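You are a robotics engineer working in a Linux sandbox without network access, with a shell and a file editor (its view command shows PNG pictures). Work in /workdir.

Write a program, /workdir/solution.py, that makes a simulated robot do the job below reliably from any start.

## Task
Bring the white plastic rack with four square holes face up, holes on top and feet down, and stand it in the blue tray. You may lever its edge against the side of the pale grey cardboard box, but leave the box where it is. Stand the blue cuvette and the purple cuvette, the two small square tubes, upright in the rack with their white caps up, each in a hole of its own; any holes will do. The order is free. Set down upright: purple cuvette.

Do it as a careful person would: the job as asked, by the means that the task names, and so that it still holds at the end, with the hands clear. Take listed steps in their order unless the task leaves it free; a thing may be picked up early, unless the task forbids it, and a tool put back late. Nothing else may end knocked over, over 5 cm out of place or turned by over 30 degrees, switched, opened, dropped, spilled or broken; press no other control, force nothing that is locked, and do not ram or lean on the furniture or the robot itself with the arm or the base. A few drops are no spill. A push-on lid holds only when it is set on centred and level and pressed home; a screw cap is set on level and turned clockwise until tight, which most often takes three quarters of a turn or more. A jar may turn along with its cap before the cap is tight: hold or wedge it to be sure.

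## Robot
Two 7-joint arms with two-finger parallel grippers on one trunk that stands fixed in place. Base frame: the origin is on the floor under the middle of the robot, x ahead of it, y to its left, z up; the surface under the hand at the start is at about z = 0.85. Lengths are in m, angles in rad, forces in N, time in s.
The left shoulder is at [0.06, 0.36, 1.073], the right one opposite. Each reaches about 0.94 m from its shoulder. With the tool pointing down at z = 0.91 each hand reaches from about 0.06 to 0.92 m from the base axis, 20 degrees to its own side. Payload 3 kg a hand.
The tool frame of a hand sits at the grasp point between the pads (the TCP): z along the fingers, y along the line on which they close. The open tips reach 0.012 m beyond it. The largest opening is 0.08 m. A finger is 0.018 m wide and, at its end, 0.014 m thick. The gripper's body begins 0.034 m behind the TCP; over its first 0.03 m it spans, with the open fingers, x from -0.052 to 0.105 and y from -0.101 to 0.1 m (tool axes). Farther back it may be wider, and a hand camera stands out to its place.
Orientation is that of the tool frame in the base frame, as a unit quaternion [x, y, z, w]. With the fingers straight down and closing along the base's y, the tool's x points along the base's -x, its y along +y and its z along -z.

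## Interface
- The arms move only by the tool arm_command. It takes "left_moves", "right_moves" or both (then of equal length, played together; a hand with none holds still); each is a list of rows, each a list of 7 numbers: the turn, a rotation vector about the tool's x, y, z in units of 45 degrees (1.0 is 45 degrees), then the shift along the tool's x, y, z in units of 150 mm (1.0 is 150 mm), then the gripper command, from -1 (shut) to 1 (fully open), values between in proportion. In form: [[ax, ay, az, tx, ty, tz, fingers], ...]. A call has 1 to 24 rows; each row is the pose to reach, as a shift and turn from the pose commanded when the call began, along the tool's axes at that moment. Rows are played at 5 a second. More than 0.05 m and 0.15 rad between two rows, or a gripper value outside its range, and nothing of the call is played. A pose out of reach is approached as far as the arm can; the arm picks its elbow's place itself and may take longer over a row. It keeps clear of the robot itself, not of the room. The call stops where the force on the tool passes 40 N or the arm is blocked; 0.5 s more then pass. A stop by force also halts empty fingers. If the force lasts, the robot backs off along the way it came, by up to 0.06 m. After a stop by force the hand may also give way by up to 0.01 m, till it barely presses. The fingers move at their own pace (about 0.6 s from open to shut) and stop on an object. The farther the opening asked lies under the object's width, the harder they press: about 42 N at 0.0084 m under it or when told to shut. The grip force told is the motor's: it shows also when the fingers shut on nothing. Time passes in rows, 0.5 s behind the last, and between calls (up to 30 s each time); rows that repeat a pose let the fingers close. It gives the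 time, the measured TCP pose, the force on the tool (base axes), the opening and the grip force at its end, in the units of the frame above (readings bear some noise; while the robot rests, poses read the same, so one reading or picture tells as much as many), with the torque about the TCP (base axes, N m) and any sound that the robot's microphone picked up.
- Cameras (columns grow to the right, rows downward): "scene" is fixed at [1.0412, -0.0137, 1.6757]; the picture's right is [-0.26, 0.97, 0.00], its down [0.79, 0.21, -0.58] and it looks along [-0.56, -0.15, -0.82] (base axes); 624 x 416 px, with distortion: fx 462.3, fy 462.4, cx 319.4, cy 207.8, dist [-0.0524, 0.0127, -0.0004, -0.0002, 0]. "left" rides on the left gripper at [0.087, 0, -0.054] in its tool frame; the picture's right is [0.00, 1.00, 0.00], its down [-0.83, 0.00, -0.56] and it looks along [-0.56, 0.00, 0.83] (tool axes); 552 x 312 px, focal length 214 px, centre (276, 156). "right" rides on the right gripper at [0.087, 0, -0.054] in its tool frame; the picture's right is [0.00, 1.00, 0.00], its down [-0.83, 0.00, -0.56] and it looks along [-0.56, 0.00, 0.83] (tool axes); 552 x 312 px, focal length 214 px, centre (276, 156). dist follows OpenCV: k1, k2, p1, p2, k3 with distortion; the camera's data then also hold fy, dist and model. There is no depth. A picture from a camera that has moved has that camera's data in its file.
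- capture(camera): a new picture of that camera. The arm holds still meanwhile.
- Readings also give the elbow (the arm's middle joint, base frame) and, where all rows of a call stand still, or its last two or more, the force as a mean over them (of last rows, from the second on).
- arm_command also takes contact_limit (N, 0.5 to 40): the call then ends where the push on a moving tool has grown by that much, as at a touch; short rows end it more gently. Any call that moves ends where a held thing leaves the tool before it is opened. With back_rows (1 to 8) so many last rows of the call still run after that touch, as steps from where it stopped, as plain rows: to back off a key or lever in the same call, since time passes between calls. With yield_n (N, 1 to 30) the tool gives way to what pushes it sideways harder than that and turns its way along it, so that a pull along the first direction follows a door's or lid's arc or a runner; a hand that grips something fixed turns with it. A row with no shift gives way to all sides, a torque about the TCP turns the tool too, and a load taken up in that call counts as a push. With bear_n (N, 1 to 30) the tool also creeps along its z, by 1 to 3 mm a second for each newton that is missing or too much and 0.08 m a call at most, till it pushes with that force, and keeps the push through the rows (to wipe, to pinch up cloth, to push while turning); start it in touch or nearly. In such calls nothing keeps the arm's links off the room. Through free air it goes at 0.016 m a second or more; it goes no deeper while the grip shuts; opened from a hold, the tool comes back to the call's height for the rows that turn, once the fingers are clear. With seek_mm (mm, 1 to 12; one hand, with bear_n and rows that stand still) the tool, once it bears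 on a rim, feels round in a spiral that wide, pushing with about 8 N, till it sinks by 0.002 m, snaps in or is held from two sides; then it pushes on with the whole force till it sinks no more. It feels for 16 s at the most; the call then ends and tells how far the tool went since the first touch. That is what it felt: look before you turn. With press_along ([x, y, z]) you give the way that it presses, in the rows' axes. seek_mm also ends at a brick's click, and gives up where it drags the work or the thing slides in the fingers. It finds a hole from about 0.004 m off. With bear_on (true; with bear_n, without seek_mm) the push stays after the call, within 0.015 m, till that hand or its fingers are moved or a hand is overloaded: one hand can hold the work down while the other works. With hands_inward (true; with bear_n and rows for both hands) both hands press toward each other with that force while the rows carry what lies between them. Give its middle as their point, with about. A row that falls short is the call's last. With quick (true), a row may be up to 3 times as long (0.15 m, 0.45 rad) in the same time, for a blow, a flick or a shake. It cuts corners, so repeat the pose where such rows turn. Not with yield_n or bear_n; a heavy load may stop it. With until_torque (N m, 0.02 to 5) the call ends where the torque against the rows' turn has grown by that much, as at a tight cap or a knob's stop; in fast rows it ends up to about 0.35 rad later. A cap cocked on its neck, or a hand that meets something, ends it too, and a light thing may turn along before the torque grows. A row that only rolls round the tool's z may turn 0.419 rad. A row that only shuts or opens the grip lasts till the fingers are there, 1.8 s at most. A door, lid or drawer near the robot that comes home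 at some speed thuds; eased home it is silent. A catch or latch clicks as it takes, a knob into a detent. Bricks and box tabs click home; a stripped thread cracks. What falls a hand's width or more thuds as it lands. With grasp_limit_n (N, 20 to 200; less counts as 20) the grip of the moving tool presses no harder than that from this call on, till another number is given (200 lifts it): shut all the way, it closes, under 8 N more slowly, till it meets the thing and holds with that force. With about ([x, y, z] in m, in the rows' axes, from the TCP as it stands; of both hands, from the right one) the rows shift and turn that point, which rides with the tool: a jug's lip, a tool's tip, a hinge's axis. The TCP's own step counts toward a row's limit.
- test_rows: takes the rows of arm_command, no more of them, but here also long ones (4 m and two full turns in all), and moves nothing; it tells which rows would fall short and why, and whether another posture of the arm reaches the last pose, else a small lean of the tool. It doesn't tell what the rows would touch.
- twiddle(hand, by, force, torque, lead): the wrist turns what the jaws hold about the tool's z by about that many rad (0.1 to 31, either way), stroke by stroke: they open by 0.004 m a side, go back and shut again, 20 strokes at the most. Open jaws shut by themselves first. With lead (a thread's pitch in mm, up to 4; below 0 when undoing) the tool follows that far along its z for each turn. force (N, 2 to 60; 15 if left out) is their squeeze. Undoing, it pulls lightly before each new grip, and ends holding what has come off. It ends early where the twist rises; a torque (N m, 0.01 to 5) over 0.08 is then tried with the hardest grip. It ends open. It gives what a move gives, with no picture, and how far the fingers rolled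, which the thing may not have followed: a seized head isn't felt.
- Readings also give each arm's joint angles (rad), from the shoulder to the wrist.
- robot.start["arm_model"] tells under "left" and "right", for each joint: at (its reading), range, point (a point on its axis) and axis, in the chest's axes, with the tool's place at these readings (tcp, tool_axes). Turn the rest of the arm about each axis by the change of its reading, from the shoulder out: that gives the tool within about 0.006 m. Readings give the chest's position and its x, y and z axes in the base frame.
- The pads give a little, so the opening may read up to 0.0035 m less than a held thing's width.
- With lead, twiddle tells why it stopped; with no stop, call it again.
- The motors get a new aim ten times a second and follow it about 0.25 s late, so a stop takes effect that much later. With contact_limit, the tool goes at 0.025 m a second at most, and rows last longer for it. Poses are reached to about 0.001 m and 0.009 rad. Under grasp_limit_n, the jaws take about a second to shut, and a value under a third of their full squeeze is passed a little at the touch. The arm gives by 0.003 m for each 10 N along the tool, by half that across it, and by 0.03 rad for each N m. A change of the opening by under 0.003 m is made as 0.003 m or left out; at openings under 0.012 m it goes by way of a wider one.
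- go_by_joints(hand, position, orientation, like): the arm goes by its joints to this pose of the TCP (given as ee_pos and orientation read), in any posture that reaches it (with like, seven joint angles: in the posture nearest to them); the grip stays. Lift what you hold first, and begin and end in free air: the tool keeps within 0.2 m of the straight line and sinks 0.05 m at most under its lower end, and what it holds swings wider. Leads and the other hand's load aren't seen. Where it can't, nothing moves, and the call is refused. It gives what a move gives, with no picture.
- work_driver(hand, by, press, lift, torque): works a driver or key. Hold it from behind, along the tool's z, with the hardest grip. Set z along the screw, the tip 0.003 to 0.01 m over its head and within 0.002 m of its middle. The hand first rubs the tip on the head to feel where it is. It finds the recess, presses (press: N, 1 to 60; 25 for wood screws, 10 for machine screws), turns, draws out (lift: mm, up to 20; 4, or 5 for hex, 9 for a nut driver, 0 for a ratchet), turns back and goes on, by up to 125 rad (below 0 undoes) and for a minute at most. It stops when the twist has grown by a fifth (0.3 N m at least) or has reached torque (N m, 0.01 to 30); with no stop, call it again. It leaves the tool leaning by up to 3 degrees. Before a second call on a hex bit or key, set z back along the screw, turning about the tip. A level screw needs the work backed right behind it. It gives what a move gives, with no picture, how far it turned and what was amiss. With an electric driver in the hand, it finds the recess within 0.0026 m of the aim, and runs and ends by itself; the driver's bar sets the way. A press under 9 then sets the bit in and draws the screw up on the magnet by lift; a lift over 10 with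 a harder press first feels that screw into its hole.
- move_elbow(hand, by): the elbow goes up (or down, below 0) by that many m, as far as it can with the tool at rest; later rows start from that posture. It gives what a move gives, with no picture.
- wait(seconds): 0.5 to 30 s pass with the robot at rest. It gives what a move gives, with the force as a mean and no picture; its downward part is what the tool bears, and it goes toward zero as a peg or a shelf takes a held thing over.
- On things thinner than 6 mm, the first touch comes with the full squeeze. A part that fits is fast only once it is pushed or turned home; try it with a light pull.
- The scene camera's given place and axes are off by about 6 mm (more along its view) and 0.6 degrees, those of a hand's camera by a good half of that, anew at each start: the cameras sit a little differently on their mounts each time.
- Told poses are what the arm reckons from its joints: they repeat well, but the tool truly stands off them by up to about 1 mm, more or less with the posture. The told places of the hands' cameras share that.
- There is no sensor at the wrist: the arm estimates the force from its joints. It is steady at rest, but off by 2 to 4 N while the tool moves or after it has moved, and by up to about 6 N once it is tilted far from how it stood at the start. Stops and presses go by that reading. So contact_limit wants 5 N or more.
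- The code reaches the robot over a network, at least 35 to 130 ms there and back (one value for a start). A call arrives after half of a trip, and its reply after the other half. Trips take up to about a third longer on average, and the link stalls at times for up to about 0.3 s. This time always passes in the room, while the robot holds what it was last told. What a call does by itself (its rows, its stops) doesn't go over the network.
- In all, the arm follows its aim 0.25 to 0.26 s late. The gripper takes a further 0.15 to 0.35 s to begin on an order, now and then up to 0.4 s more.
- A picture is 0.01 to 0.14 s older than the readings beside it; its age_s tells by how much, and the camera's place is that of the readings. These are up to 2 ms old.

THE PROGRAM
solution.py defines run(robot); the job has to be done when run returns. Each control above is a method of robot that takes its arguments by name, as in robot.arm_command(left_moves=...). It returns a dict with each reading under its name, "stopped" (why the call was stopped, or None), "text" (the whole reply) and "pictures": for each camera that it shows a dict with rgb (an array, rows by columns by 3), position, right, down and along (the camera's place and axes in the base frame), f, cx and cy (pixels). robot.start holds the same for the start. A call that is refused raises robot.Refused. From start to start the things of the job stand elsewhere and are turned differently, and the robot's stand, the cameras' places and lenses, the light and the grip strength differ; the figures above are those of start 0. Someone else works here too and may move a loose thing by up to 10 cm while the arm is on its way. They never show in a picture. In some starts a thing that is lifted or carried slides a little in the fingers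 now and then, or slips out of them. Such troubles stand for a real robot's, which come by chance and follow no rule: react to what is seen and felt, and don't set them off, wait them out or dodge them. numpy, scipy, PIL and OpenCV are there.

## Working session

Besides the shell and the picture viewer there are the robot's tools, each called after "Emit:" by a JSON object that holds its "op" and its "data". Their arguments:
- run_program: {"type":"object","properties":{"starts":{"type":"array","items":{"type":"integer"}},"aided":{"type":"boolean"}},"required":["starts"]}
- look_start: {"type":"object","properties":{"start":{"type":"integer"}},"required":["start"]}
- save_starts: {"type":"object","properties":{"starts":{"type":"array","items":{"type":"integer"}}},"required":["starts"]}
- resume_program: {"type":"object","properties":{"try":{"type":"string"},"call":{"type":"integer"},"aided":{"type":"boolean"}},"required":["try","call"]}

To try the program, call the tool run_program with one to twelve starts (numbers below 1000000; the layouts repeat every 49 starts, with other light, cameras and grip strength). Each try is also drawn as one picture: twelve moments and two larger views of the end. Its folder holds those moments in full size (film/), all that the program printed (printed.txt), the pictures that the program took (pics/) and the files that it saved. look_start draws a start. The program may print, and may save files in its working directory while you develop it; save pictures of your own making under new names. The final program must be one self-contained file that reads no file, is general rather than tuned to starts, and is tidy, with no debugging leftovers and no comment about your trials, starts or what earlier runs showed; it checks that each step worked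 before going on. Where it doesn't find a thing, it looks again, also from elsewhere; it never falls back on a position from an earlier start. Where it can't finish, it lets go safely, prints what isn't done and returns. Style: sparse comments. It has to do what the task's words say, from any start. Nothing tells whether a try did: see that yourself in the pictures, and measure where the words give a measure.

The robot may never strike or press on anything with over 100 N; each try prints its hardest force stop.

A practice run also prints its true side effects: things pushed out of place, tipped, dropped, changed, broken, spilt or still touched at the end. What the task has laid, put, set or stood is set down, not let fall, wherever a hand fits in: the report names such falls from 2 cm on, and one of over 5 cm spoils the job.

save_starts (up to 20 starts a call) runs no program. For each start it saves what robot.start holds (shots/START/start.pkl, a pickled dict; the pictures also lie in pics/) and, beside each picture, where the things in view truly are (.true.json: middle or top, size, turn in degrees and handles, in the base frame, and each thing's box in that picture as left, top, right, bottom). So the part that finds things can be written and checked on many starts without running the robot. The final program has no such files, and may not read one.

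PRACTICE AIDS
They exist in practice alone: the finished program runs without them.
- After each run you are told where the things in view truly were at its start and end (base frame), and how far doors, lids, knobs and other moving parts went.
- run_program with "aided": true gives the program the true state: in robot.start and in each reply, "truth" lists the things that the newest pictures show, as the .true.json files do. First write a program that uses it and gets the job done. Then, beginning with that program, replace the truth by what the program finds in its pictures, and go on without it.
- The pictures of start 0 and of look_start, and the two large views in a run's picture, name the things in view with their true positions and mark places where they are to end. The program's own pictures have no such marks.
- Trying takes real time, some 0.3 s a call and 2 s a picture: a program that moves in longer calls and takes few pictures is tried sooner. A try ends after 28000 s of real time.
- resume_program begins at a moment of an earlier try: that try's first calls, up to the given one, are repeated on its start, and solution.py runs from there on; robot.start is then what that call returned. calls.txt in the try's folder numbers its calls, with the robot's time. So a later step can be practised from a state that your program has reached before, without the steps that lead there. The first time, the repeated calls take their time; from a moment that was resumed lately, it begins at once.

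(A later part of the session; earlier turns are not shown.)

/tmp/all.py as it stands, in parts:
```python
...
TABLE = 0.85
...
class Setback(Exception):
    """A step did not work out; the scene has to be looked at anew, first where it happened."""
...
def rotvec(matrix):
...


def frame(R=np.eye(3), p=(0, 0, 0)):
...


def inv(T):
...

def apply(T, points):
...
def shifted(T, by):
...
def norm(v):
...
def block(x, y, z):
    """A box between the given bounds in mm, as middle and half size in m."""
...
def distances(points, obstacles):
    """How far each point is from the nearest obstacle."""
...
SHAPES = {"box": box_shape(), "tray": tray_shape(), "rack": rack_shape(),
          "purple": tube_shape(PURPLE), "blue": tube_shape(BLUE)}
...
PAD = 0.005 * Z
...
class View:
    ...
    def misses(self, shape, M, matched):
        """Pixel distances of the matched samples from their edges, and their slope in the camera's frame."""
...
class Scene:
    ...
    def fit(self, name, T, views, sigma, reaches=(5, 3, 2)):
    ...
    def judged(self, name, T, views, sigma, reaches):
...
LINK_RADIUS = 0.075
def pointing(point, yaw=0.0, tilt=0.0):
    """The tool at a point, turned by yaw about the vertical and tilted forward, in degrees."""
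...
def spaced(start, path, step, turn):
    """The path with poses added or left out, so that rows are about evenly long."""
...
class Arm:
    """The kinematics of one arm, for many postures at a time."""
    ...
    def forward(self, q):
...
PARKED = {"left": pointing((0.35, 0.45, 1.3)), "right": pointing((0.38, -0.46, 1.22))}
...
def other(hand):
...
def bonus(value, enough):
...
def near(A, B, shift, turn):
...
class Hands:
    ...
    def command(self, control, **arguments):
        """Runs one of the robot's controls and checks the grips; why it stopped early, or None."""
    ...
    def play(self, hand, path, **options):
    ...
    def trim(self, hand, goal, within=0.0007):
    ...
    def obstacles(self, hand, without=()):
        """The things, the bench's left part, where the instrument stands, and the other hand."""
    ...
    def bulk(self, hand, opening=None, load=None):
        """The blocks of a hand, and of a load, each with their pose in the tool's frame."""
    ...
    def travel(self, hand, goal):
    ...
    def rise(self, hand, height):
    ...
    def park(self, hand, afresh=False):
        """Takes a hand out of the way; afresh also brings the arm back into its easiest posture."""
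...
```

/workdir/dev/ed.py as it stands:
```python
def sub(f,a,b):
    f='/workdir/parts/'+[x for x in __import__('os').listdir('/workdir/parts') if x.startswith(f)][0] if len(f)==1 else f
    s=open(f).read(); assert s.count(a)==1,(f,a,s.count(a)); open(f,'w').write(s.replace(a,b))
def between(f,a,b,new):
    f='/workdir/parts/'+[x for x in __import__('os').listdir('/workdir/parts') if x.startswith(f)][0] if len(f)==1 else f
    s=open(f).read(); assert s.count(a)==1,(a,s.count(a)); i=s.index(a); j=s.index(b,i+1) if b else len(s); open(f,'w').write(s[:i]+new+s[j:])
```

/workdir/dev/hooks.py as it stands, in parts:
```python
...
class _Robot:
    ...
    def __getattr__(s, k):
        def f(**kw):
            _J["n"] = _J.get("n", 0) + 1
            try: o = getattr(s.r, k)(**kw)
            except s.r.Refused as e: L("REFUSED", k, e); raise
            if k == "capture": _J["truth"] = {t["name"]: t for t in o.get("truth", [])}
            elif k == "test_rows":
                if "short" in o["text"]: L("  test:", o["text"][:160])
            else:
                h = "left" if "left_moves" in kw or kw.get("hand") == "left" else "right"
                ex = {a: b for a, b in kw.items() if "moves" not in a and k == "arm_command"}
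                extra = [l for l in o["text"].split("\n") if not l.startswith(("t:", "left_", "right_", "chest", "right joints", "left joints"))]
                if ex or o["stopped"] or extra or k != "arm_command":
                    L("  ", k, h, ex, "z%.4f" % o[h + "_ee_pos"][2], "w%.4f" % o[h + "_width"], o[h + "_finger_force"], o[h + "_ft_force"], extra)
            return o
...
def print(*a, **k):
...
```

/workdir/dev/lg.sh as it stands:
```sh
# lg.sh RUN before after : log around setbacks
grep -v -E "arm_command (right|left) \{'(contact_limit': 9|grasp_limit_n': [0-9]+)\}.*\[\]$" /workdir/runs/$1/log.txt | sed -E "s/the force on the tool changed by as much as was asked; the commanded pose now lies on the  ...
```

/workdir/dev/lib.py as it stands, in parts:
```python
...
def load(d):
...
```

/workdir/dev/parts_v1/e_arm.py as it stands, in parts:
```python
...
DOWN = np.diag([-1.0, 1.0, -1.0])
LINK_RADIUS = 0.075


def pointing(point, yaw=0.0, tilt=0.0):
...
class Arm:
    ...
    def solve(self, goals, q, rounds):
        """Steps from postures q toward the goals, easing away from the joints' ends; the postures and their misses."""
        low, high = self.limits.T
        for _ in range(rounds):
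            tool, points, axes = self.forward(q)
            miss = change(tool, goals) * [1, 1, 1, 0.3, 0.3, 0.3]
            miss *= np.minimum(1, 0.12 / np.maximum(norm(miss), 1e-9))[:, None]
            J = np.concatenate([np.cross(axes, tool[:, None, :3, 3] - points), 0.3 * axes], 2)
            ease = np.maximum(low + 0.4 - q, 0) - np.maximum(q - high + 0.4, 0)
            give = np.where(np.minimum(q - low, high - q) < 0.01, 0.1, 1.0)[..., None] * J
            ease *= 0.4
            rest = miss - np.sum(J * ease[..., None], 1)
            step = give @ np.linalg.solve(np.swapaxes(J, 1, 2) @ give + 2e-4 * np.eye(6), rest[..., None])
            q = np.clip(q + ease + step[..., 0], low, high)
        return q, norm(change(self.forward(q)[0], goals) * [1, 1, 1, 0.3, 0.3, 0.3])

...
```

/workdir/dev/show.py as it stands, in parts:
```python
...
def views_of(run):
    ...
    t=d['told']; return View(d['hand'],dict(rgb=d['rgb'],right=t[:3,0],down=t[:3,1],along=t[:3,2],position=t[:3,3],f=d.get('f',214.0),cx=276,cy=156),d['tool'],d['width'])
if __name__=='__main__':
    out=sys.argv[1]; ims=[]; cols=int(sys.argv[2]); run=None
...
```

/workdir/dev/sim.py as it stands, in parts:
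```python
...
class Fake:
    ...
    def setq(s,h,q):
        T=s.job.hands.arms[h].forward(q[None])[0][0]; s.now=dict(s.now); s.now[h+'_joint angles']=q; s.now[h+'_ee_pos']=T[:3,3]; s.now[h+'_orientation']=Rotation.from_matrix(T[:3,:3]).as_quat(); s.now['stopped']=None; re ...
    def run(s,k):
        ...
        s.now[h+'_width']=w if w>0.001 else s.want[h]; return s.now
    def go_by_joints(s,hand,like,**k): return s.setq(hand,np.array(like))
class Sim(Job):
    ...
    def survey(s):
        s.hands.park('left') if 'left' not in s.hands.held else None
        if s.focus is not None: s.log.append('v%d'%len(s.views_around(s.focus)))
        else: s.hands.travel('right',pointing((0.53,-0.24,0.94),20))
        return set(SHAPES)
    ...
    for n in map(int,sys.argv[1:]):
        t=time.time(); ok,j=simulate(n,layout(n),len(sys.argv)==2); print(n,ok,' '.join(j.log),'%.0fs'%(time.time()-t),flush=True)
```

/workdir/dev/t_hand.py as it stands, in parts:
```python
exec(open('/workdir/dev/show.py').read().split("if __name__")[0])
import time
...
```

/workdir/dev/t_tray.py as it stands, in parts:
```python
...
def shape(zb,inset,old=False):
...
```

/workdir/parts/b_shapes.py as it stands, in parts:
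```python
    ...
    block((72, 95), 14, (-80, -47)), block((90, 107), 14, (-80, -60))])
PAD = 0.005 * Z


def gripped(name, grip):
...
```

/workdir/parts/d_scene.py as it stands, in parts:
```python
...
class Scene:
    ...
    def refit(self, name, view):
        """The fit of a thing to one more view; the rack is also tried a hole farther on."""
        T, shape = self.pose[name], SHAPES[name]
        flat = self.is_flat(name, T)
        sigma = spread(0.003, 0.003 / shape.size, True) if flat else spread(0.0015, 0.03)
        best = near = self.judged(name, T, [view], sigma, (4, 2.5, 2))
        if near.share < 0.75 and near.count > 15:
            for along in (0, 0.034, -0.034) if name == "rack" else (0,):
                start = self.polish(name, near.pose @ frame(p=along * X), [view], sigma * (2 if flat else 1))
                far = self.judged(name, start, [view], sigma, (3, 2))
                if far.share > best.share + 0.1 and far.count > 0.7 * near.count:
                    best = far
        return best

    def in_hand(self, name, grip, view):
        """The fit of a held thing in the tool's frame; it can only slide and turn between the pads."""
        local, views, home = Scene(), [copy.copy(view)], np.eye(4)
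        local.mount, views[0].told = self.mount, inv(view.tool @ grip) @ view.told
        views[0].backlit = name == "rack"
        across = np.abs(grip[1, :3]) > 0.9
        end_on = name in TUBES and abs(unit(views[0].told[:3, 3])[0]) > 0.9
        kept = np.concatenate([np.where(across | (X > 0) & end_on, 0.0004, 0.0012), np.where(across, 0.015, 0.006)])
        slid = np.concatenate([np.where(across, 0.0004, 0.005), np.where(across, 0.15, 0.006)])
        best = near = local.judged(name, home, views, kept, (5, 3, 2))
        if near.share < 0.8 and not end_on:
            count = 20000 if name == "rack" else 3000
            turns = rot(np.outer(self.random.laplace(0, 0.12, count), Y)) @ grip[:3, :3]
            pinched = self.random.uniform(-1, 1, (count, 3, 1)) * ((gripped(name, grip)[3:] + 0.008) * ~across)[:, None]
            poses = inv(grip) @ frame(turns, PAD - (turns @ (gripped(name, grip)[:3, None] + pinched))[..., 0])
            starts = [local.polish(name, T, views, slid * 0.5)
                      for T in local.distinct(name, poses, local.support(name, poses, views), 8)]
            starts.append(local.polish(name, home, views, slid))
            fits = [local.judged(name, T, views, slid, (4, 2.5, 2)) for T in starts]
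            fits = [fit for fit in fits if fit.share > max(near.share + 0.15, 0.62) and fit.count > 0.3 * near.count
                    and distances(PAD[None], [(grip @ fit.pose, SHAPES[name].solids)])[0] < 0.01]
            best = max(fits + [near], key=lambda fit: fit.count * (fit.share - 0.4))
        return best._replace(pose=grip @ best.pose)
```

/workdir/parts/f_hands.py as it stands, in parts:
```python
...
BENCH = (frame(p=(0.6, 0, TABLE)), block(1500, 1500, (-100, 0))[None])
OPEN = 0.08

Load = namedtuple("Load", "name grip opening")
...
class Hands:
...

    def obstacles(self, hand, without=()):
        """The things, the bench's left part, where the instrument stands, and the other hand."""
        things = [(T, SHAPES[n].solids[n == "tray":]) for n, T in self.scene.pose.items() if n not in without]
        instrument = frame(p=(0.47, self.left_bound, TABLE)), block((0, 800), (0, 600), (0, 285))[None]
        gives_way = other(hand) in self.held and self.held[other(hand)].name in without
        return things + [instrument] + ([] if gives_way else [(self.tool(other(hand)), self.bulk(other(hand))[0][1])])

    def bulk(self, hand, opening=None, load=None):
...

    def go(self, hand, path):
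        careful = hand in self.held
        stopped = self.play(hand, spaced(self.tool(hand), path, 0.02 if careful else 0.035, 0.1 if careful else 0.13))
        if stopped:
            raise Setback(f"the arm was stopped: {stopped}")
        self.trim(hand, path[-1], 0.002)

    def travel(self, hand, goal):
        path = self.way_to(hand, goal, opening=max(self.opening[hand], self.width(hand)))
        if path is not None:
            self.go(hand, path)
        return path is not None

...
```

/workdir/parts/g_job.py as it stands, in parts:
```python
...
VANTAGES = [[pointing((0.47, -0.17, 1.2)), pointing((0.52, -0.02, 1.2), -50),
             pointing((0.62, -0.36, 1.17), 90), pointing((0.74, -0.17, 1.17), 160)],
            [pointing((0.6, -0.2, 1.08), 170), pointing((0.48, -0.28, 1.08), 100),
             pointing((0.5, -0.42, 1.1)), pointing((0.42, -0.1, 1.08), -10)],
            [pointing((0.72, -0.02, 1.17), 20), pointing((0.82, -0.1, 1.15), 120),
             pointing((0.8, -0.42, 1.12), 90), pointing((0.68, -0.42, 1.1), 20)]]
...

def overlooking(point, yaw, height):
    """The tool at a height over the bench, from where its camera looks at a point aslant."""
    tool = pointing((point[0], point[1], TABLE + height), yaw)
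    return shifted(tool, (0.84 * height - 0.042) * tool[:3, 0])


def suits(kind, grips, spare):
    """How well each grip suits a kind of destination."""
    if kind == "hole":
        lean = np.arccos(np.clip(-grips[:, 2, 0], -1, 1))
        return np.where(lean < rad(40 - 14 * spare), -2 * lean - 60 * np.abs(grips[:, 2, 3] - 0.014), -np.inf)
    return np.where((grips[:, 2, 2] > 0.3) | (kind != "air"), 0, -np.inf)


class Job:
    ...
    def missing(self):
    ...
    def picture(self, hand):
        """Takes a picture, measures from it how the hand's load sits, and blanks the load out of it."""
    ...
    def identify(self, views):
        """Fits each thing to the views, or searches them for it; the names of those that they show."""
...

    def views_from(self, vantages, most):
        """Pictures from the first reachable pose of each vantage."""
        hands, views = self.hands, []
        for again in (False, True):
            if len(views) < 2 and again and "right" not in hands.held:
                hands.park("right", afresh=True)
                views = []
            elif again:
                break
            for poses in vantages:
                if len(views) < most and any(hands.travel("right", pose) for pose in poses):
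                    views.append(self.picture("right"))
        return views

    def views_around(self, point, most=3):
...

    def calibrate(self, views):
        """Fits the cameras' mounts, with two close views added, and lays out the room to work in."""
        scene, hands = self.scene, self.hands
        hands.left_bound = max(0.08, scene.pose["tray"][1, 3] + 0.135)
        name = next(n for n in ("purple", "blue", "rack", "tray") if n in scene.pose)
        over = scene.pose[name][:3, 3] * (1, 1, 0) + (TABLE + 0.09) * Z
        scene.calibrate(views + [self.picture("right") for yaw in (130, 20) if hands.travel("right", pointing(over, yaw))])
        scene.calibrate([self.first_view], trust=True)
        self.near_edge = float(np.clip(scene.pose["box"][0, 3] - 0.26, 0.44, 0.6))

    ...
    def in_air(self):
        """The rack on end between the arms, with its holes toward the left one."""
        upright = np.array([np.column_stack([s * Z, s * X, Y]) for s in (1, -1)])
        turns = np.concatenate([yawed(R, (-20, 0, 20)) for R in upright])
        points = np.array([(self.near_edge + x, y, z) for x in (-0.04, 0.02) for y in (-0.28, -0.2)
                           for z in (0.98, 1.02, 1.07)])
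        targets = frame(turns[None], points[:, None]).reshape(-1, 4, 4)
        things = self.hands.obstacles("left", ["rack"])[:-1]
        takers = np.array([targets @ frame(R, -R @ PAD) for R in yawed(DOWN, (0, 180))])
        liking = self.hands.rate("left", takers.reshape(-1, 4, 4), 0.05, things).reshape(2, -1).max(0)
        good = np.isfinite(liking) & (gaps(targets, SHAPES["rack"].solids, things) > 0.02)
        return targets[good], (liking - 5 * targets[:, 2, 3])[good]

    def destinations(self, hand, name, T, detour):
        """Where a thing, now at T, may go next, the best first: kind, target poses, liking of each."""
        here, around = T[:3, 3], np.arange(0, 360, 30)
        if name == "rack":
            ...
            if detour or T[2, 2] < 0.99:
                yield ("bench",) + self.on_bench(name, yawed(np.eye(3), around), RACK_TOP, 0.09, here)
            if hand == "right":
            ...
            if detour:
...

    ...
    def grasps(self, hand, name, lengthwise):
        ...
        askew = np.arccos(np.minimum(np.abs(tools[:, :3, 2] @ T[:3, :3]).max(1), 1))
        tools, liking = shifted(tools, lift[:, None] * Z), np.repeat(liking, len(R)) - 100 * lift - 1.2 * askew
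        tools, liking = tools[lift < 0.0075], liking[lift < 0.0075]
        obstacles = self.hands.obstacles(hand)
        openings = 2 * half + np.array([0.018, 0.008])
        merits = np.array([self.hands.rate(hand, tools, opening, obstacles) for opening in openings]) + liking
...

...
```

View /workdir/runs/010_start11/film.png

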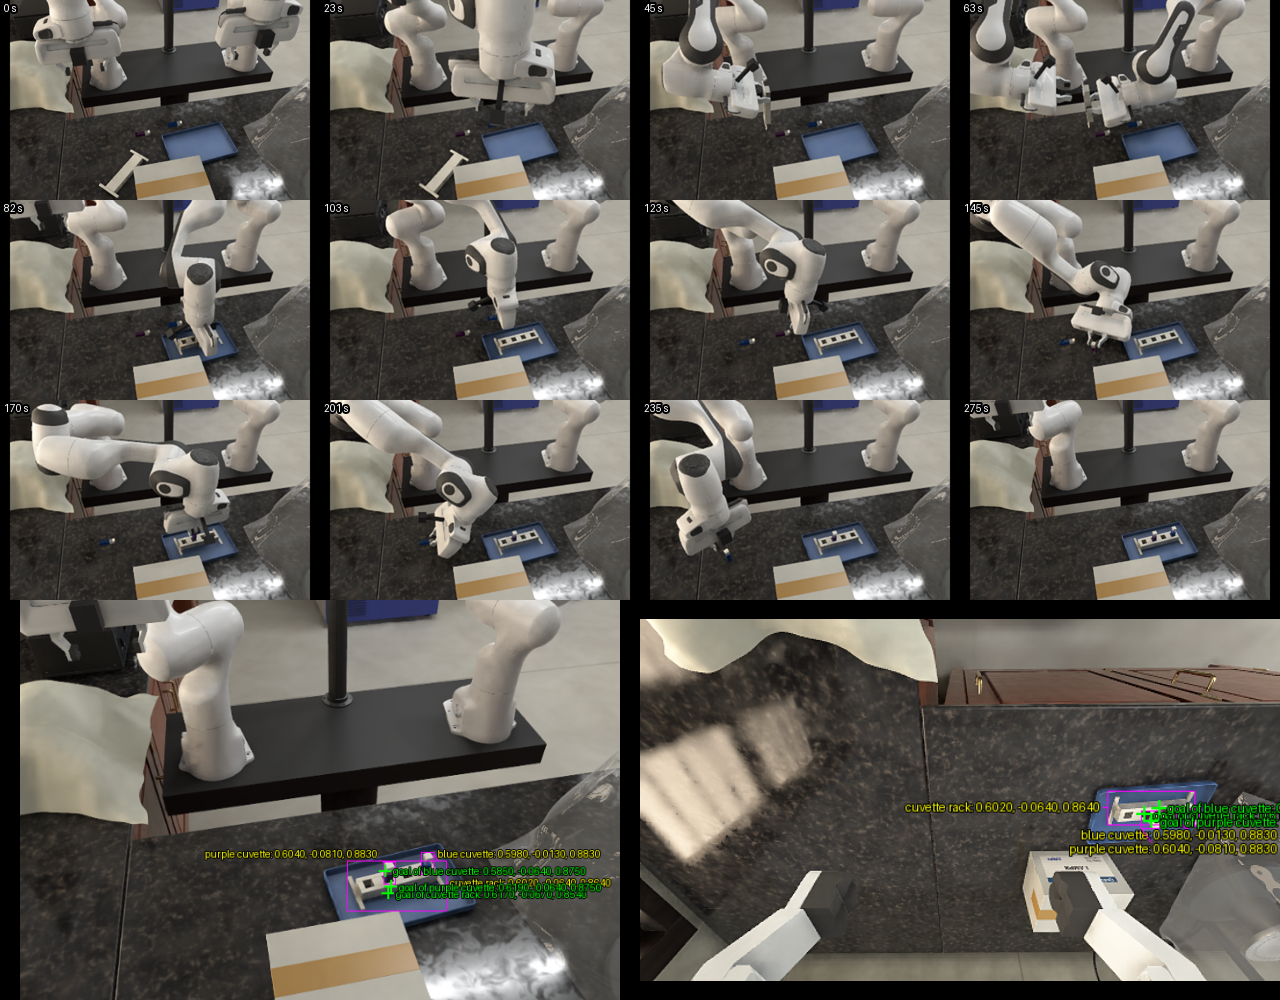

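```bash
cd /workdir; grep -B2 -h "leant" runs/009_start38/log.txt runs/010_start2/log.txt | cut -c1-260 | head -20; python3 - <<'E'
import json,glob
seen={}
for n in range(60):
    for f in glob.glob(f'/workdir/shots/{n}/pics/*.true.json'):
        th=json.load(open(f))['things']
        b=[t for t in th if t['name']=='blue cuvette']
        for t in th:
            if b and t['name'] not in seen: seen[t['name']]=(n,b[0]['centre'],{k:v for k,v in t.items() if k not in('name','box')})
import pickle
for r in glob.glob('/workdir/runs/01*/dump.pkl'):
    for d in pickle.load(open(r,'rb'))[0]:
        for k,t in (d['truth'] or {}).items():
            if k not in seen: seen[k]=(r[14:26],None,{a:v for a,v in t.items() if a not in('name','box')})
for k,v in seen.items():
    if 'cuvette' not in k and 'tray' not in k: print(k,str(v)[:330])
E
```

```text
 232.6 c252 way_to NONE (553.5 -284.5 1019.9|x 0.00 -0.01 1.00 z -0.34 0.94 0.01) q[-1.4  0.5  1.6  2.6 -0.8  0.8 -1.6] 
 232.6 c253 plan_place right air (551.7 -280.0 980.0|x 0.00 0.00 -1.00 z -0.34 0.94 0.00) tool (553.2 -284.7 980.1|x 0.00 -0.01 -1.00 z -0.35 0.94 -0.01) top 0.980 
 232.6 c254    arm_command right {} z0.9798 w0.0320 28.8 [-7.4, 6.7, -1.1] ['the right forearm leant on something, up to 24 N', 'stops so far: 1', 'stopped in row 17 (right hand): the arm was blocked; the commanded pose is now the measured one']
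--
 153.7 c106 plan_place right bench (539.8 -130.0 876.0|x 0.00 0.00 1.00 z -0.50 -0.87 0.00) tool (535.3 -137.9 932.2|x 0.13 0.22 0.97 z 0.48 0.84 -0.26) top 0.962 
 160.5 c109 in_hand blue (-18.0 -0.0 14.7|x 0.97 0.00 -0.26 z -0.26 -0.00 -0.97) d[ 0.1 -0.   0.4] r[-0.   0.2  0. ] q0.38/13 ERR[-0.9 -0.9  0.1] tilt4 
 160.5 c110    arm_command right {'contact_limit': 9} z0.9296 w0.0122 22.6 [-1.4, 2.6, -1.7] ['the right forearm leant on something, up to 45 N', 'stops so far: 1', 'stopped in row 3 (right hand): the arm was blocked; the commanded pose is now the measured one
 161.6 c110 PRINT Setback: the hand met something on its way
 161.6 c111    arm_command right {} z0.9595 w0.0122 22.8 [-0.9, 1.8, -2.2] ['the right forearm leant on something, up to 22 N', 'stops so far: 1']
prism spectrometer telescope (0, [0.51, -0.124, 0.856], {'centre': [0.731, 0.29, 1.041], 'handles': [[0.66, 0.29, 1.075]], 'moves': 'turns', 'axis': [0.0, 0.0, -1.0], 'pivot': [0.89, 0.29, 0.95], 'now': 0.0, 'shut_open': [0.0, 70.0]})
box of spare lamps (1, [0.51, -0.124, 0.856], {'centre': [0.8, -0.2, 0.91], 'size': [0.18, 0.14, 0.12], 'yaw': -90.0, 'tilt': 0, 'foot_top_z': [0.85, 0.97]})
spectrometer cover (2, [0.51, -0.124, 0.856], {'centre': [0.855, 0.297, 0.997], 'corners': [[0.567, 0.115, 0.85], [1.15, 0.215, 0.85], [1.054, 0.551, 0.906], [0.657, 0.438, 0.878]], 'top_z': 1.122, 'own_corners': [[1.054, 0.551, 0.906], [0.666, 0.385, 0.854], [0.567, 0.115, 0.85], [1.15, 0.215, 0.85]], 'lies_open': 0.42})
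prism spectrometer (3, [0.51, -0.124, 0.856], {'centre': [0.968, 0.305, 0.99], 'size': [0.395, 0.27, 0.28], 'yaw': -180.0, 'tilt': 0, 'foot_top_z': [0.85, 1.13]})
cream dust cover ('010_start38/', None, {'centre': [0.172, -0.684, 0.919], 'corners': [[-0.038, -0.911, 0.868], [0.379, -0.897, 0.85], [0.414, -0.49, 0.845], [-0.073, -0.497, 0.839]], 'top_z': 1.006, 'own_corners': [[0.414, -0.49, 0.845], [-0.073, -0.497, 0.839], [-0.038, -0.911, 0.868], [0.379, -0.897, 0.85]], 'lies_open': 0.54})
```

```bash
cd /workdir; export OMP_NUM_THREADS=1; cat > /tmp/d.py <<'E'
exec(open('/workdir/dev/show.py').read().split("if __name__")[0])
np.set_printoptions(precision=2,suppress=True,linewidth=200)
for run,a,b in (('010_start2',108,112),('009_start38',250,262)):
  D,am=views_of(run); arm=Arm(am['right'],frame(p=(0,0,1.073)))
  for k,d in D.items():
    if a<k<b:
        q=d['q']['right']; T,p,_=arm.forward(q[None]); print(k,q,'tool',T[0,:3,3],'elbow',p[0,3],'wrist',p[0,4],p[0,6])
print(arm.points, arm.at)
import json
for n in range(60):
    for f in glob.glob(f'/workdir/shots/{n}/pics/*.true.json'):
        for t in json.load(open(f))['things']:
            if 'cream' in t['name']: print(n,t['centre'],t['top_z'])
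ims=[]
for n in (0,2,11,15,20,38):
    a=cv2.imread(f'shots/{n}/pics/000_scene.png')[:300,:500]; cv2.putText(a,str(n),(3,14),0,0.6,(0,255,255),2); ims.append(a)
cv2.imwrite('/tmp/m.png',np.vstack([np.hstack(ims[:3]),np.hstack(ims[3:])]))
E
python3 /tmp/d.py | head -30
```

```text
109 [-1.21  1.44  1.3   2.69 -0.06 -0.42  1.55] tool [ 0.54 -0.14  0.93] elbow [ 0.25 -0.63  1.09] wrist [ 0.36 -0.27  0.99] [ 0.49 -0.22  0.96]
251 [-1.42  0.54  1.59  2.57 -0.84  0.77 -1.61] tool [ 0.48 -0.26  0.9 ] elbow [ 0.17 -0.51  1.34] wrist [ 0.42 -0.32  1.11] [ 0.48 -0.26  1.  ]
257 [-2.25  0.29  2.38  2.56 -0.27  0.82  0.08] tool [ 0.49 -0.3   0.98] elbow [ 0.08 -0.42  1.39] wrist [ 0.41 -0.33  1.19] [ 0.49 -0.3   1.08]
260 [-2.04  0.19  2.06  2.43 -0.23  0.81 -1.11] tool [ 0.54 -0.35  0.98] elbow [ 0.12 -0.41  1.39] wrist [ 0.45 -0.37  1.19] [ 0.54 -0.35  1.08]
[[ 0.06 -0.36  1.07]
 [ 0.06 -0.36  1.07]
 [-0.13 -0.37  1.32]
 [-0.07 -0.36  1.37]
 [ 0.32 -0.35  1.42]
 [ 0.32 -0.35  1.42]
 [ 0.41 -0.34  1.31]] [ 0.03 -0.66  0.02  2.33  0.01  1.48  0.04]
```

View /tmp/m.png

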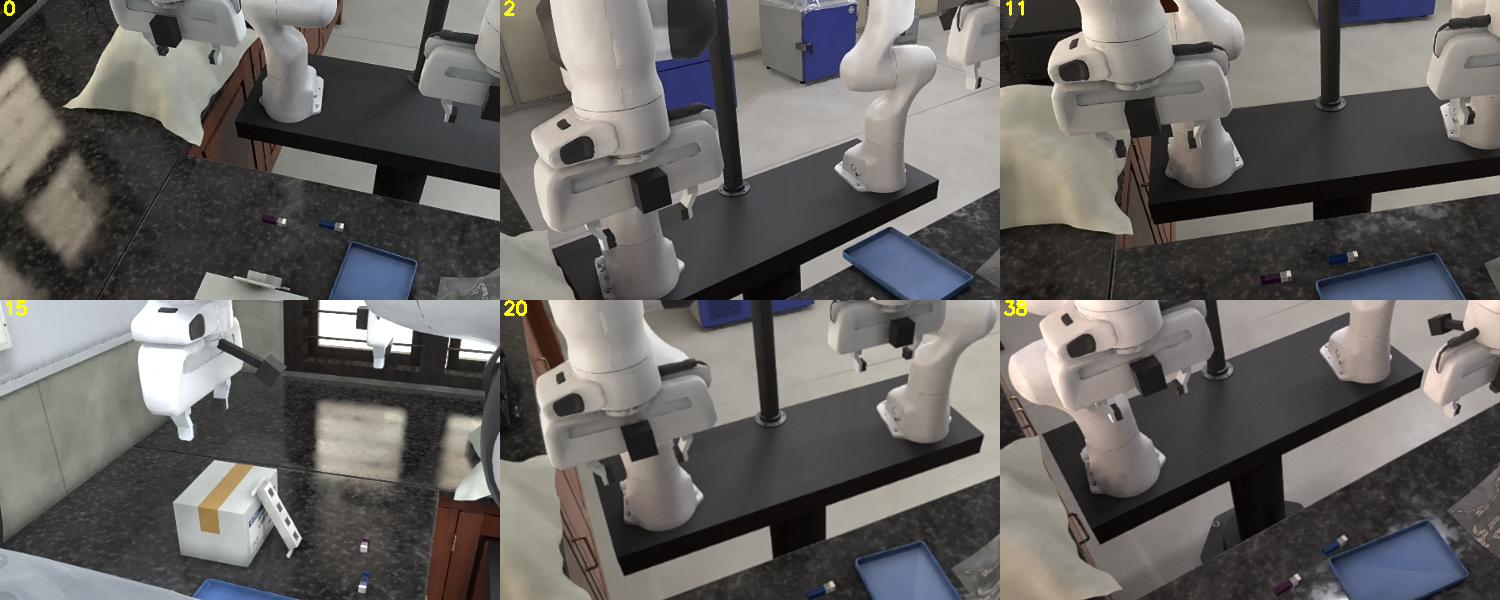

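```bash
cd /workdir; export OMP_NUM_THREADS=1; python3 dev/show.py /tmp/m.png 3 010_start41 39m 73m 80m 010_start38 50m 54m 010_start41 76m; sh dev/lg.sh 010_start2 3 1 | cut -c1-190; sh dev/lg.sh 010_start26 2 3 | cut -c1-190
```

```text
 121.0 c080 lower 3.2 
 124.1 c083 refit blue d[ 1. -0.9 -0. ] r[ 0. -0. 0.2] q0.36/52 ERR[ 9.9 -5.9 20. ] tilt89 
 124.1 c083 seek blue 1v (534.4 -126.9 847.6|x -0.85 0.50 -0.16 z 0.48 0.87 0.12) q0.95/52 ERR[ 3.4 -1.9 -8.4] tilt89 
 124.1 c083 PRINT Setback: the blue is not seen where it was
 136.9 c094 seek blue 3v (530.5 -125.2 856.3|x -0.86 0.51 0 z 0 0 1.00) q0.98/172 ERR[-0.5 -0.2 0.3] tilt89 
--
 153.7 c106 plan_place right bench (539.8 -130.0 876.0|x 0 0 1.00 z -0.50 -0.87 0) tool (535.3 -137.9 932.2|x 0.13 0.22 0.97 z 0.48 0.84 -0.26) top 0.962 
 160.5 c109 in_hand blue (-18.0 -0.0 14.7|x 0.97 0 -0.26 z -0.26 0 -0.97) d[ 0.1 -0. 0.4] r[-0. 0.2 0. ] q0.38/13 ERR[-0.9 -0.9 0.1] tilt4 
 160.5 c110 right {'contact_limit': 9} z0.9296 w0.0122 22.6 [-1.4, 2.6, -1.7] ['the right forearm leant on something, up to 45 N', 'stops so far: 1', 'stopped in row 3 (right hand): the arm 
 161.6 c110 PRINT Setback: the hand met something on its way
 161.6 c111 right {} z0.9595 w0.0122 22.8 [-0.9, 1.8, -2.2] ['the right forearm leant on something, up to 22 N', 'stops so far: 1']
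--
 168.1 c114 right {} z0.9802 w0.0122 22.4 [0.0, 0.2, -0.7] ['stops so far: 1']
 169.2 c115 in_hand blue (-17.9 -0.0 14.8|x 0.97 0 -0.26 z -0.26 0 -0.97) d[ 0.1 -0. 0.5] r[ 0. -0.1 -0. ] q0.25/12 ERR[1. 0.1 0.5] tilt71 
 169.2 c117 right {} z0.9798 w0.0011 0.1 [-0.2, -0.9, -0.4] ['heard: thud', 'stops so far: 1', 'stopped in row 9 (right hand): the held thing left the tool; the commanded pose is now the mea
 171.7 c117 PRINT Setback: the blue has left the fingers
 171.7 c118 right {} z1.0198 w0.0310 0.0 [-0.2, 0.2, -0.2] ['stops so far: 1']
--
 299.3 c216 right {'contact_limit': 9} z0.9169 w0.0121 24.9 [1.4, -1.2, -2.1] ['stops so far: 1']
 300.8 c217 in_hand blue (7.5 -0.1 12.4|x 0.31 0 -0.95 z -0.01 1.00 0) d[ 9. 0.1 -1.1] r[ -0.2 -10.8 0.1] q0.75/30 ERR[-6. -0.3 0.6] tilt8 
 300.8 c217 refit rack d[ 0.2 0.1 -0.2] r[-0. 0.1 0.1] q0.89/68 ERR[ 0.6 0.1 -1.3] tilt0 
 300.8 c217 PRINT Setback: the blue is no longer over its hole
 300.8 c218 right {} z0.9570 w0.0121 25.1 [0.2, -0.5, -0.9] ['stops so far: 1']
 43.4 c032 plan_place right air (501.1 -280.0 980.0|x 0 0 1.00 z 0 1.00 0) tool (501.6 -285.4 996.7|x -0.01 0 -1.00 z 0 1.00 0) top 0.997 
 43.4 c033 right {} z0.9939 w0.0000 30.8 [0.5, 0.8, -0.6] ['stopped in row 5 (right hand): the held thing left the tool; the commanded pose is now the measured one']
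 46.7 c033 PRINT Setback: the rack has left the fingers
 57.5 c043 seek rack 3v (633.0 -67.9 863.6|x 0.32 -0.95 0 z 0 0 -1.00) q0.80/254 ERR[ 0. 0.1 -0.4] tilt180 [1.8s]
 57.5 c043 identify 3v missing [] box:0.96/90 tray:0.96/268 purple:0.84/111 ERR[-0.8 -1.2 0.5] tilt89 blue:0.95/139 ERR[-0.8 -0.6 0.6] tilt89 rack:0.80/254 ERR[ 0. 0.1 -0.4] tilt180 undone [
 57.5 c044 plan_pick right rack at (633.0 -67.9 863.6|x 0.32 -0.95 0 z 0 0 -1.00) tool (633.0 -67.9 868.6|x 0.32 -0.95 0 z 0 0 -1.00) grip (0.0 -0.0 5.0|x 1.00 0 0 z 0 0 1.00) open 0.050 
 61.8 c046 refit rack d[-0.4 -0.6 0. ] r[0.2 0.1 0. ] q0.92/82 ERR[-0.4 -0.6 -0.3] tilt180 
 66.6 c049 right {} z0.9039 w0.0000 33.7 [0.2, 1.8, -1.6] ['stopped in row 5 (right hand): the held thing left the tool; the commanded pose is now the measured one']
 68.3 c049 PRINT Setback: the rack has left the fingers
 80.0 c060 seek rack 3v (635.6 -68.2 863.6|x -0.31 0.95 0 z 0 0 -1.00) q0.84/254 ERR[-0.4 0.8 -0.4] tilt180 [1.9s]
 80.0 c060 identify 3v missing [] box:0.97/92 tray:0.96/275 purple:0.89/120 ERR[-1. -0.8 0.5] tilt89 blue:0.92/134 ERR[-1. -0.4 0.6] tilt89 rack:0.84/254 ERR[-0.4 0.8 -0.4] tilt180 undone ['
 80.0 c061 plan_pick right rack at (635.6 -68.2 863.6|x -0.31 0.95 0 z 0 0 -1.00) tool (635.6 -68.2 868.6|x 0.31 -0.95 0 z 0 0 -1.00) grip (0.0 0.0 5.0|x -1.00 0 0 z 0 0 1.00) open 0.050 
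```

View /tmp/m.png

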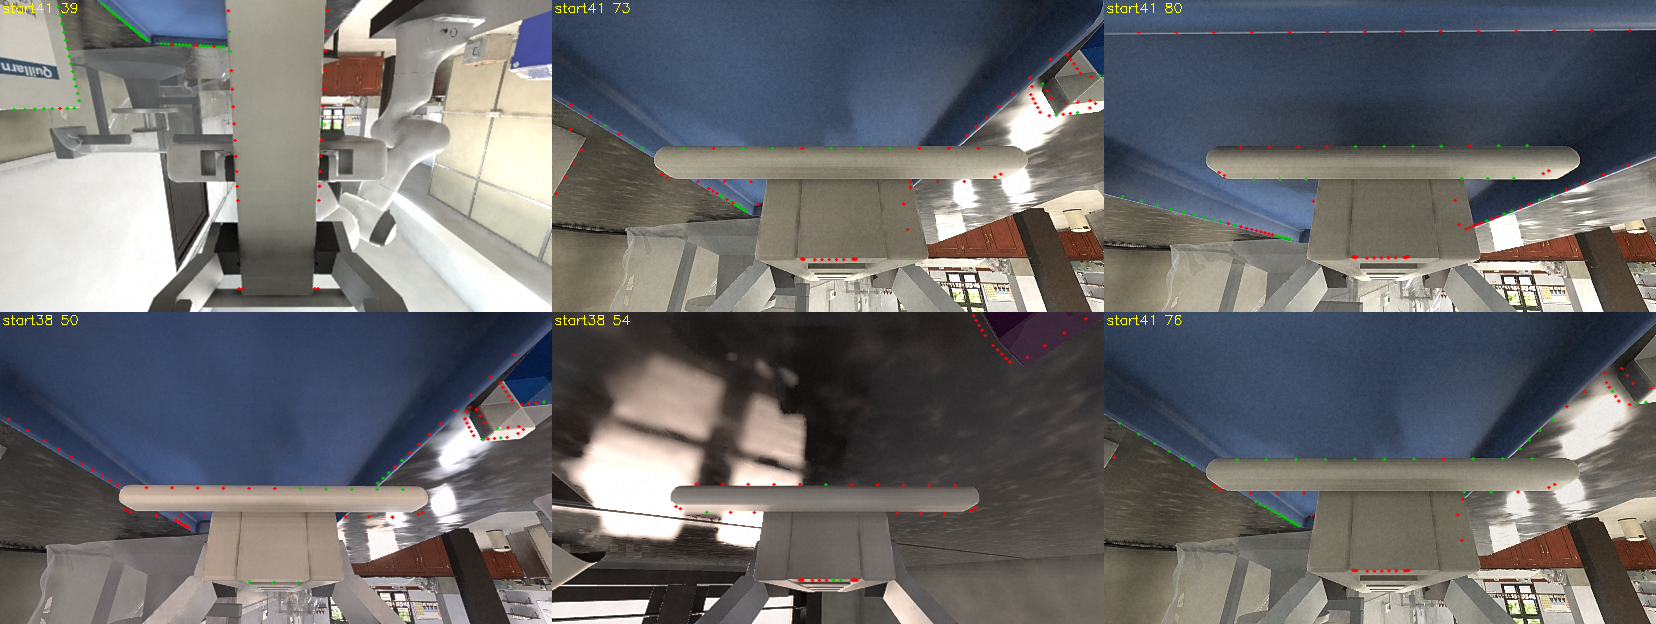

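```bash
cd /workdir; export OMP_NUM_THREADS=1; cat > /tmp/e.py <<'E'
exec(open('dev/ed.py').read())
sub('d','best = near = self.judged(name, T, [view], sigma, (4, 2.5, 2))','best = near = self.judged(name, T, [view], sigma, (4 * shape.noise, 2.5 * shape.noise, 2))')
between('d','            fits = [fit for fit in fits if fit.share > max(near.share + 0.15, 0.62)','        return best._replace','''            fits = [fit for fit in fits if fit.share > max(near.share + 0.15, 0.62)
                    and distances(PAD[None], [(grip @ fit.pose, SHAPES[name].solids)])[0] < 0.01]
            best = max(fits + [near], key=lambda fit: fit.count * (fit.share - 0.4)
                       - 150 * norm(fit.pose[:3, 3]) - 15 * norm(rotvec(fit.pose[:3, :3])))
''')
sub('e','''LINK_RADIUS = 0.075
''','''LINK_RADIUS = 0.075
ELBOW_LEVEL = 1.25
''')
sub('e','''            ease *= 0.4
''','''            raising = np.cross(axes[:, :3], points[:, None, 3] - points[:, :3])[..., 2]
            ease[:, :3] += 8 * raising * np.maximum(ELBOW_LEVEL - points[:, 3, 2:], 0)
            ease *= 0.4
''')
sub('e','''easing away from the joints' ends; the postures and their misses."""''','''easing away from the joints' ends and keeping the elbow high;
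        the postures and their misses."""''')
sub('f','''OPEN = 0.08
''','''SIDE_COUNTER = (frame(p=(0.45, -0.47, TABLE)), block((-800, 0), (-600, 0), (0, 220))[None])
OPEN = 0.08
''')
sub('f','''"""The things, the bench's left part, where the instrument stands, and the other hand."""''','''"""The things, the instrument at the left, what stands on the counter at the right, and the other hand."""''')
sub('f','''        return things + [instrument] + ([] if gives_way else [(self.tool(other(hand)), self.bulk(other(hand))[0][1])])
''','''        partner = [] if gives_way else [(self.tool(other(hand)), self.bulk(other(hand))[0][1])]
        return things + [instrument, SIDE_COUNTER] + partner
''')
sub('g','''things = self.hands.obstacles("left", ["rack"])[:-1]''','''things = self.hands.obstacles("left", ["rack"], alone=True)''')
sub('f','def obstacles(self, hand, without=()):','def obstacles(self, hand, without=(), alone=False):')
sub('f','''        gives_way = other(hand) in self.held and self.held[other(hand)].name in without
        partner = [] if gives_way else''','''        alone = alone or other(hand) in self.held and self.held[other(hand)].name in without
        partner = [] if alone else''')
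between('f','    def go(self, hand, path):','    def travel','''    def lift_elbow(self, hand):
        """Raises a low elbow as far as the arm allows; the room that is left under it."""
        height = self.now[hand + "_elbow"][2]
        if height < ELBOW_LEVEL - 0.02:
            self.command(self.robot.move_elbow, hand=hand, by=ELBOW_LEVEL + 0.03 - height)
        return distances(np.array([self.now[hand + "_elbow"]]), self.obstacles(hand, alone=True))[0] - LINK_RADIUS

    def go(self, hand, path):
        """Plays a path in stretches, the shorter the less room the elbow has."""
        careful = hand in self.held
        rest = spaced(self.tool(hand), path, 0.02 if careful else 0.035, 0.1 if careful else 0.13)
        room = self.lift_elbow(hand)
        while len(rest):
            count = int(np.clip(room / 0.012, 3, 24))
            stopped, rest = self.play(hand, rest[:count]), rest[count:]
            if stopped:
                raise Setback(f"the arm was stopped: {stopped}")
            before, room = room, self.lift_elbow(hand)
            if room < min(before - 0.003, -0.015):
                raise Setback("the elbow comes too low")
        self.trim(hand, path[-1], 0.002)

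''')
sub('g','''        tools, liking = shifted(tools, lift[:, None] * Z), np.repeat(liking, len(R)) - 100 * lift - 1.2 * askew
''','''        tools, liking = shifted(tools, lift[:, None] * Z), np.repeat(liking, len(R)) - 100 * lift - 1.2 * askew
        if name == "rack":
            liking += 1.5 * bonus(norm(apply(inv(T) @ tools, CAMERA[None])[:, 0, 1:]), 0.055)
''')
sub('b','''PAD = 0.005 * Z
''','''PAD = 0.005 * Z
CAMERA = np.array([0.087, 0, -0.054])
''')
between('g','    def views_from(self, vantages, most):','    def calibrate(self, views):','''    def views_from(self, hand, vantages, most):
        """Pictures from the first reachable pose of each vantage."""
        views = []
        for poses in vantages:
            if len(views) < most and any(self.hands.travel(hand, pose) for pose in poses):
                views.append(self.picture(hand))
        return views

    def rounds(self):
        """The vantages of each round of a survey, and how many pictures it takes."""
        if self.focus is not None:
            yield around(self.focus), 3
        for number, poses in enumerate(VANTAGES):
            yield [[pose] for pose in poses], 4
            if number == 0 and "tray" in self.scene.pose:
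                yield around(self.scene.pose["tray"][:3, 3]), 5

    def survey(self):
        """Looks closely at the place in doubt, then from other sides while a thing is missing; the names shown."""
        hands, shown = self.hands, set()
        hand = next(iter(hands.held), "right")
        if self.near_edge is None:
            hands.rise("left", PARKED["left"][2, 3])
        hands.park(other(hand))
        if not hands.held:
            hands.opening[hand] = OPEN
        for vantages, most in self.rounds():
            views = self.views_from(hand, vantages, most)
            if len(views) < 2 and not hands.held:
                hands.park(hand, afresh=True)
                views = self.views_from(hand, vantages, most)
            if len(views) >= 2:
                shown |= self.identify(views)
                if self.near_edge is None and not {"box", "tray"} & set(self.missing()):
                    self.calibrate(views)
            if hands.held or shown and not self.missing():
                break
        if self.near_edge is None:
            raise Setback("not found: " + ", ".join(self.missing()))
        return shown

''')
between('g','def overlooking(point, yaw, height):','def suits','''def overlooking(point, yaw, height):
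    """The tool at a height over the bench, from where its camera looks at a point aslant."""
    tool = pointing((point[0], point[1], TABLE + height), yaw)
    return shifted(tool, (0.84 * height - 0.042) * tool[:3, 0])


def around(point):
    return [[overlooking(point, yaw, height) for height in (0.13, 0.2, 0.3)] for yaw in (15, 75, 135, 180, -35, -90)]


''')
sub('g','''        here, around = T[:3, 3], np.arange(0, 360, 30)''','''        here, yaws = T[:3, 3], np.arange(0, 360, 30)''')
s=open('parts/g_job.py').read().replace(', around), ',', yaws), '); open('parts/g_job.py','w').write(s)
sub('/workdir/dev/sim.py',"s.log.append('v%d'%len(s.views_around(s.focus)))","s.log.append('v%d'%len(s.views_from(next(iter(s.hands.held),'right'),around(s.focus),3)))")
sub('/workdir/dev/sim.py',"s.now[h+'_ee_pos']=T[:3,3];","s.now[h+'_ee_pos']=T[:3,3]; s.now[h+'_elbow']=s.job.hands.arms[h].forward(q[None])[1][0,3]; s.low=min(getattr(s,'low',2),s.now['right_elbow'][2]);")
sub('/workdir/dev/sim.py',"    def go_by_joints(","    def move_elbow(s,**k): return s.now\n    def go_by_joints(")
sub('/workdir/dev/sim.py',"'%.0fs'%(time.time()-t),","'%.0fs'%(time.time()-t),'elbow %.2f'%j.hands.robot.low,")
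sub('/workdir/dev/hooks.py','''"z%.4f" % o[h + "_ee_pos"][2], "w%.4f"''','''"z%.4f" % o[h + "_ee_pos"][2], "e%.2f" % o[h + "_elbow"][2], "w%.4f"''')
E
python3 /tmp/e.py; grep -n "around" parts/g_job.py; (python3 dev/sim.py $(seq 0 2 48) > /tmp/a.txt 2>&1 & python3 dev/sim.py $(seq 1 2 47) > /tmp/b.txt 2>&1; wait); cat /tmp/a.txt /tmp/b.txt | sort -n | sed 's/r:blue >bench r:blue >hole v3/B/; s/r:purple >bench r:purple >hole v3/P/' | cut -c1-200 | grep -v -E "True r:rack >tray B P [0-9]+s elbow 1.2"
```

```text
27:def around(point):
145:            yield around(self.focus), 3
149:                yield around(self.scene.pose["tray"][:3, 3]), 5
1 True r:rack >tray B P 5s elbow 1.18
3 True r:rack >tray B P 4s elbow 1.19
4 True r:rack >tray B P 6s elbow 1.16
5 True r:rack >tray B P 6s elbow 1.18
7 True r:rack >air l:rack >tray P r:blue >benchF B 6s elbow 1.22
11 True r:rack >air l:rack !no place for the rack is  v2 >tray B P 6s elbow 1.22
13 False r:purple >bench r:purple >bench r:purple >bench r:purple >bench r:purple >bench r:purple >bench r:purple >bench r:purple >bench r:purple >bench r:purple >bench r:purple >bench r:purple >bench
16 True r:rack >tray r:blue >bench r:blue >hole v2 r:purple >bench r:purple >hole v2 5s elbow 1.17
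19 True r:rack >tray B P 4s elbow 1.19
20 True r:rack >tray B P 4s elbow 1.19
21 True r:rack >tray P r:blue >benchF B 4s elbow 1.22
23 True r:rack >tray B r:purple >benchF P 6s elbow 1.23
25 True r:rack >tray B P 4s elbow 1.15
26 True r:rack >air l:rack >tray B r:purple >benchF P 6s elbow 1.22
28 True r:rack >tray B P 4s elbow 1.18
31 True r:rack >tray B P 5s elbow 1.18
32 True r:rack >tray r:blue >bench r:blue >hole v2 r:purple >bench r:purple >hole v2 5s elbow 1.17
38 True r:rackL >air l:rack >tray P r:blue >benchF B 6s elbow 1.26
40 True r:rack >tray B P 4s elbow 1.16
41 True r:rack >air l:rack >tray B P 4s elbow 1.22
45 True r:rack >tray B P 5s elbow 1.17
```

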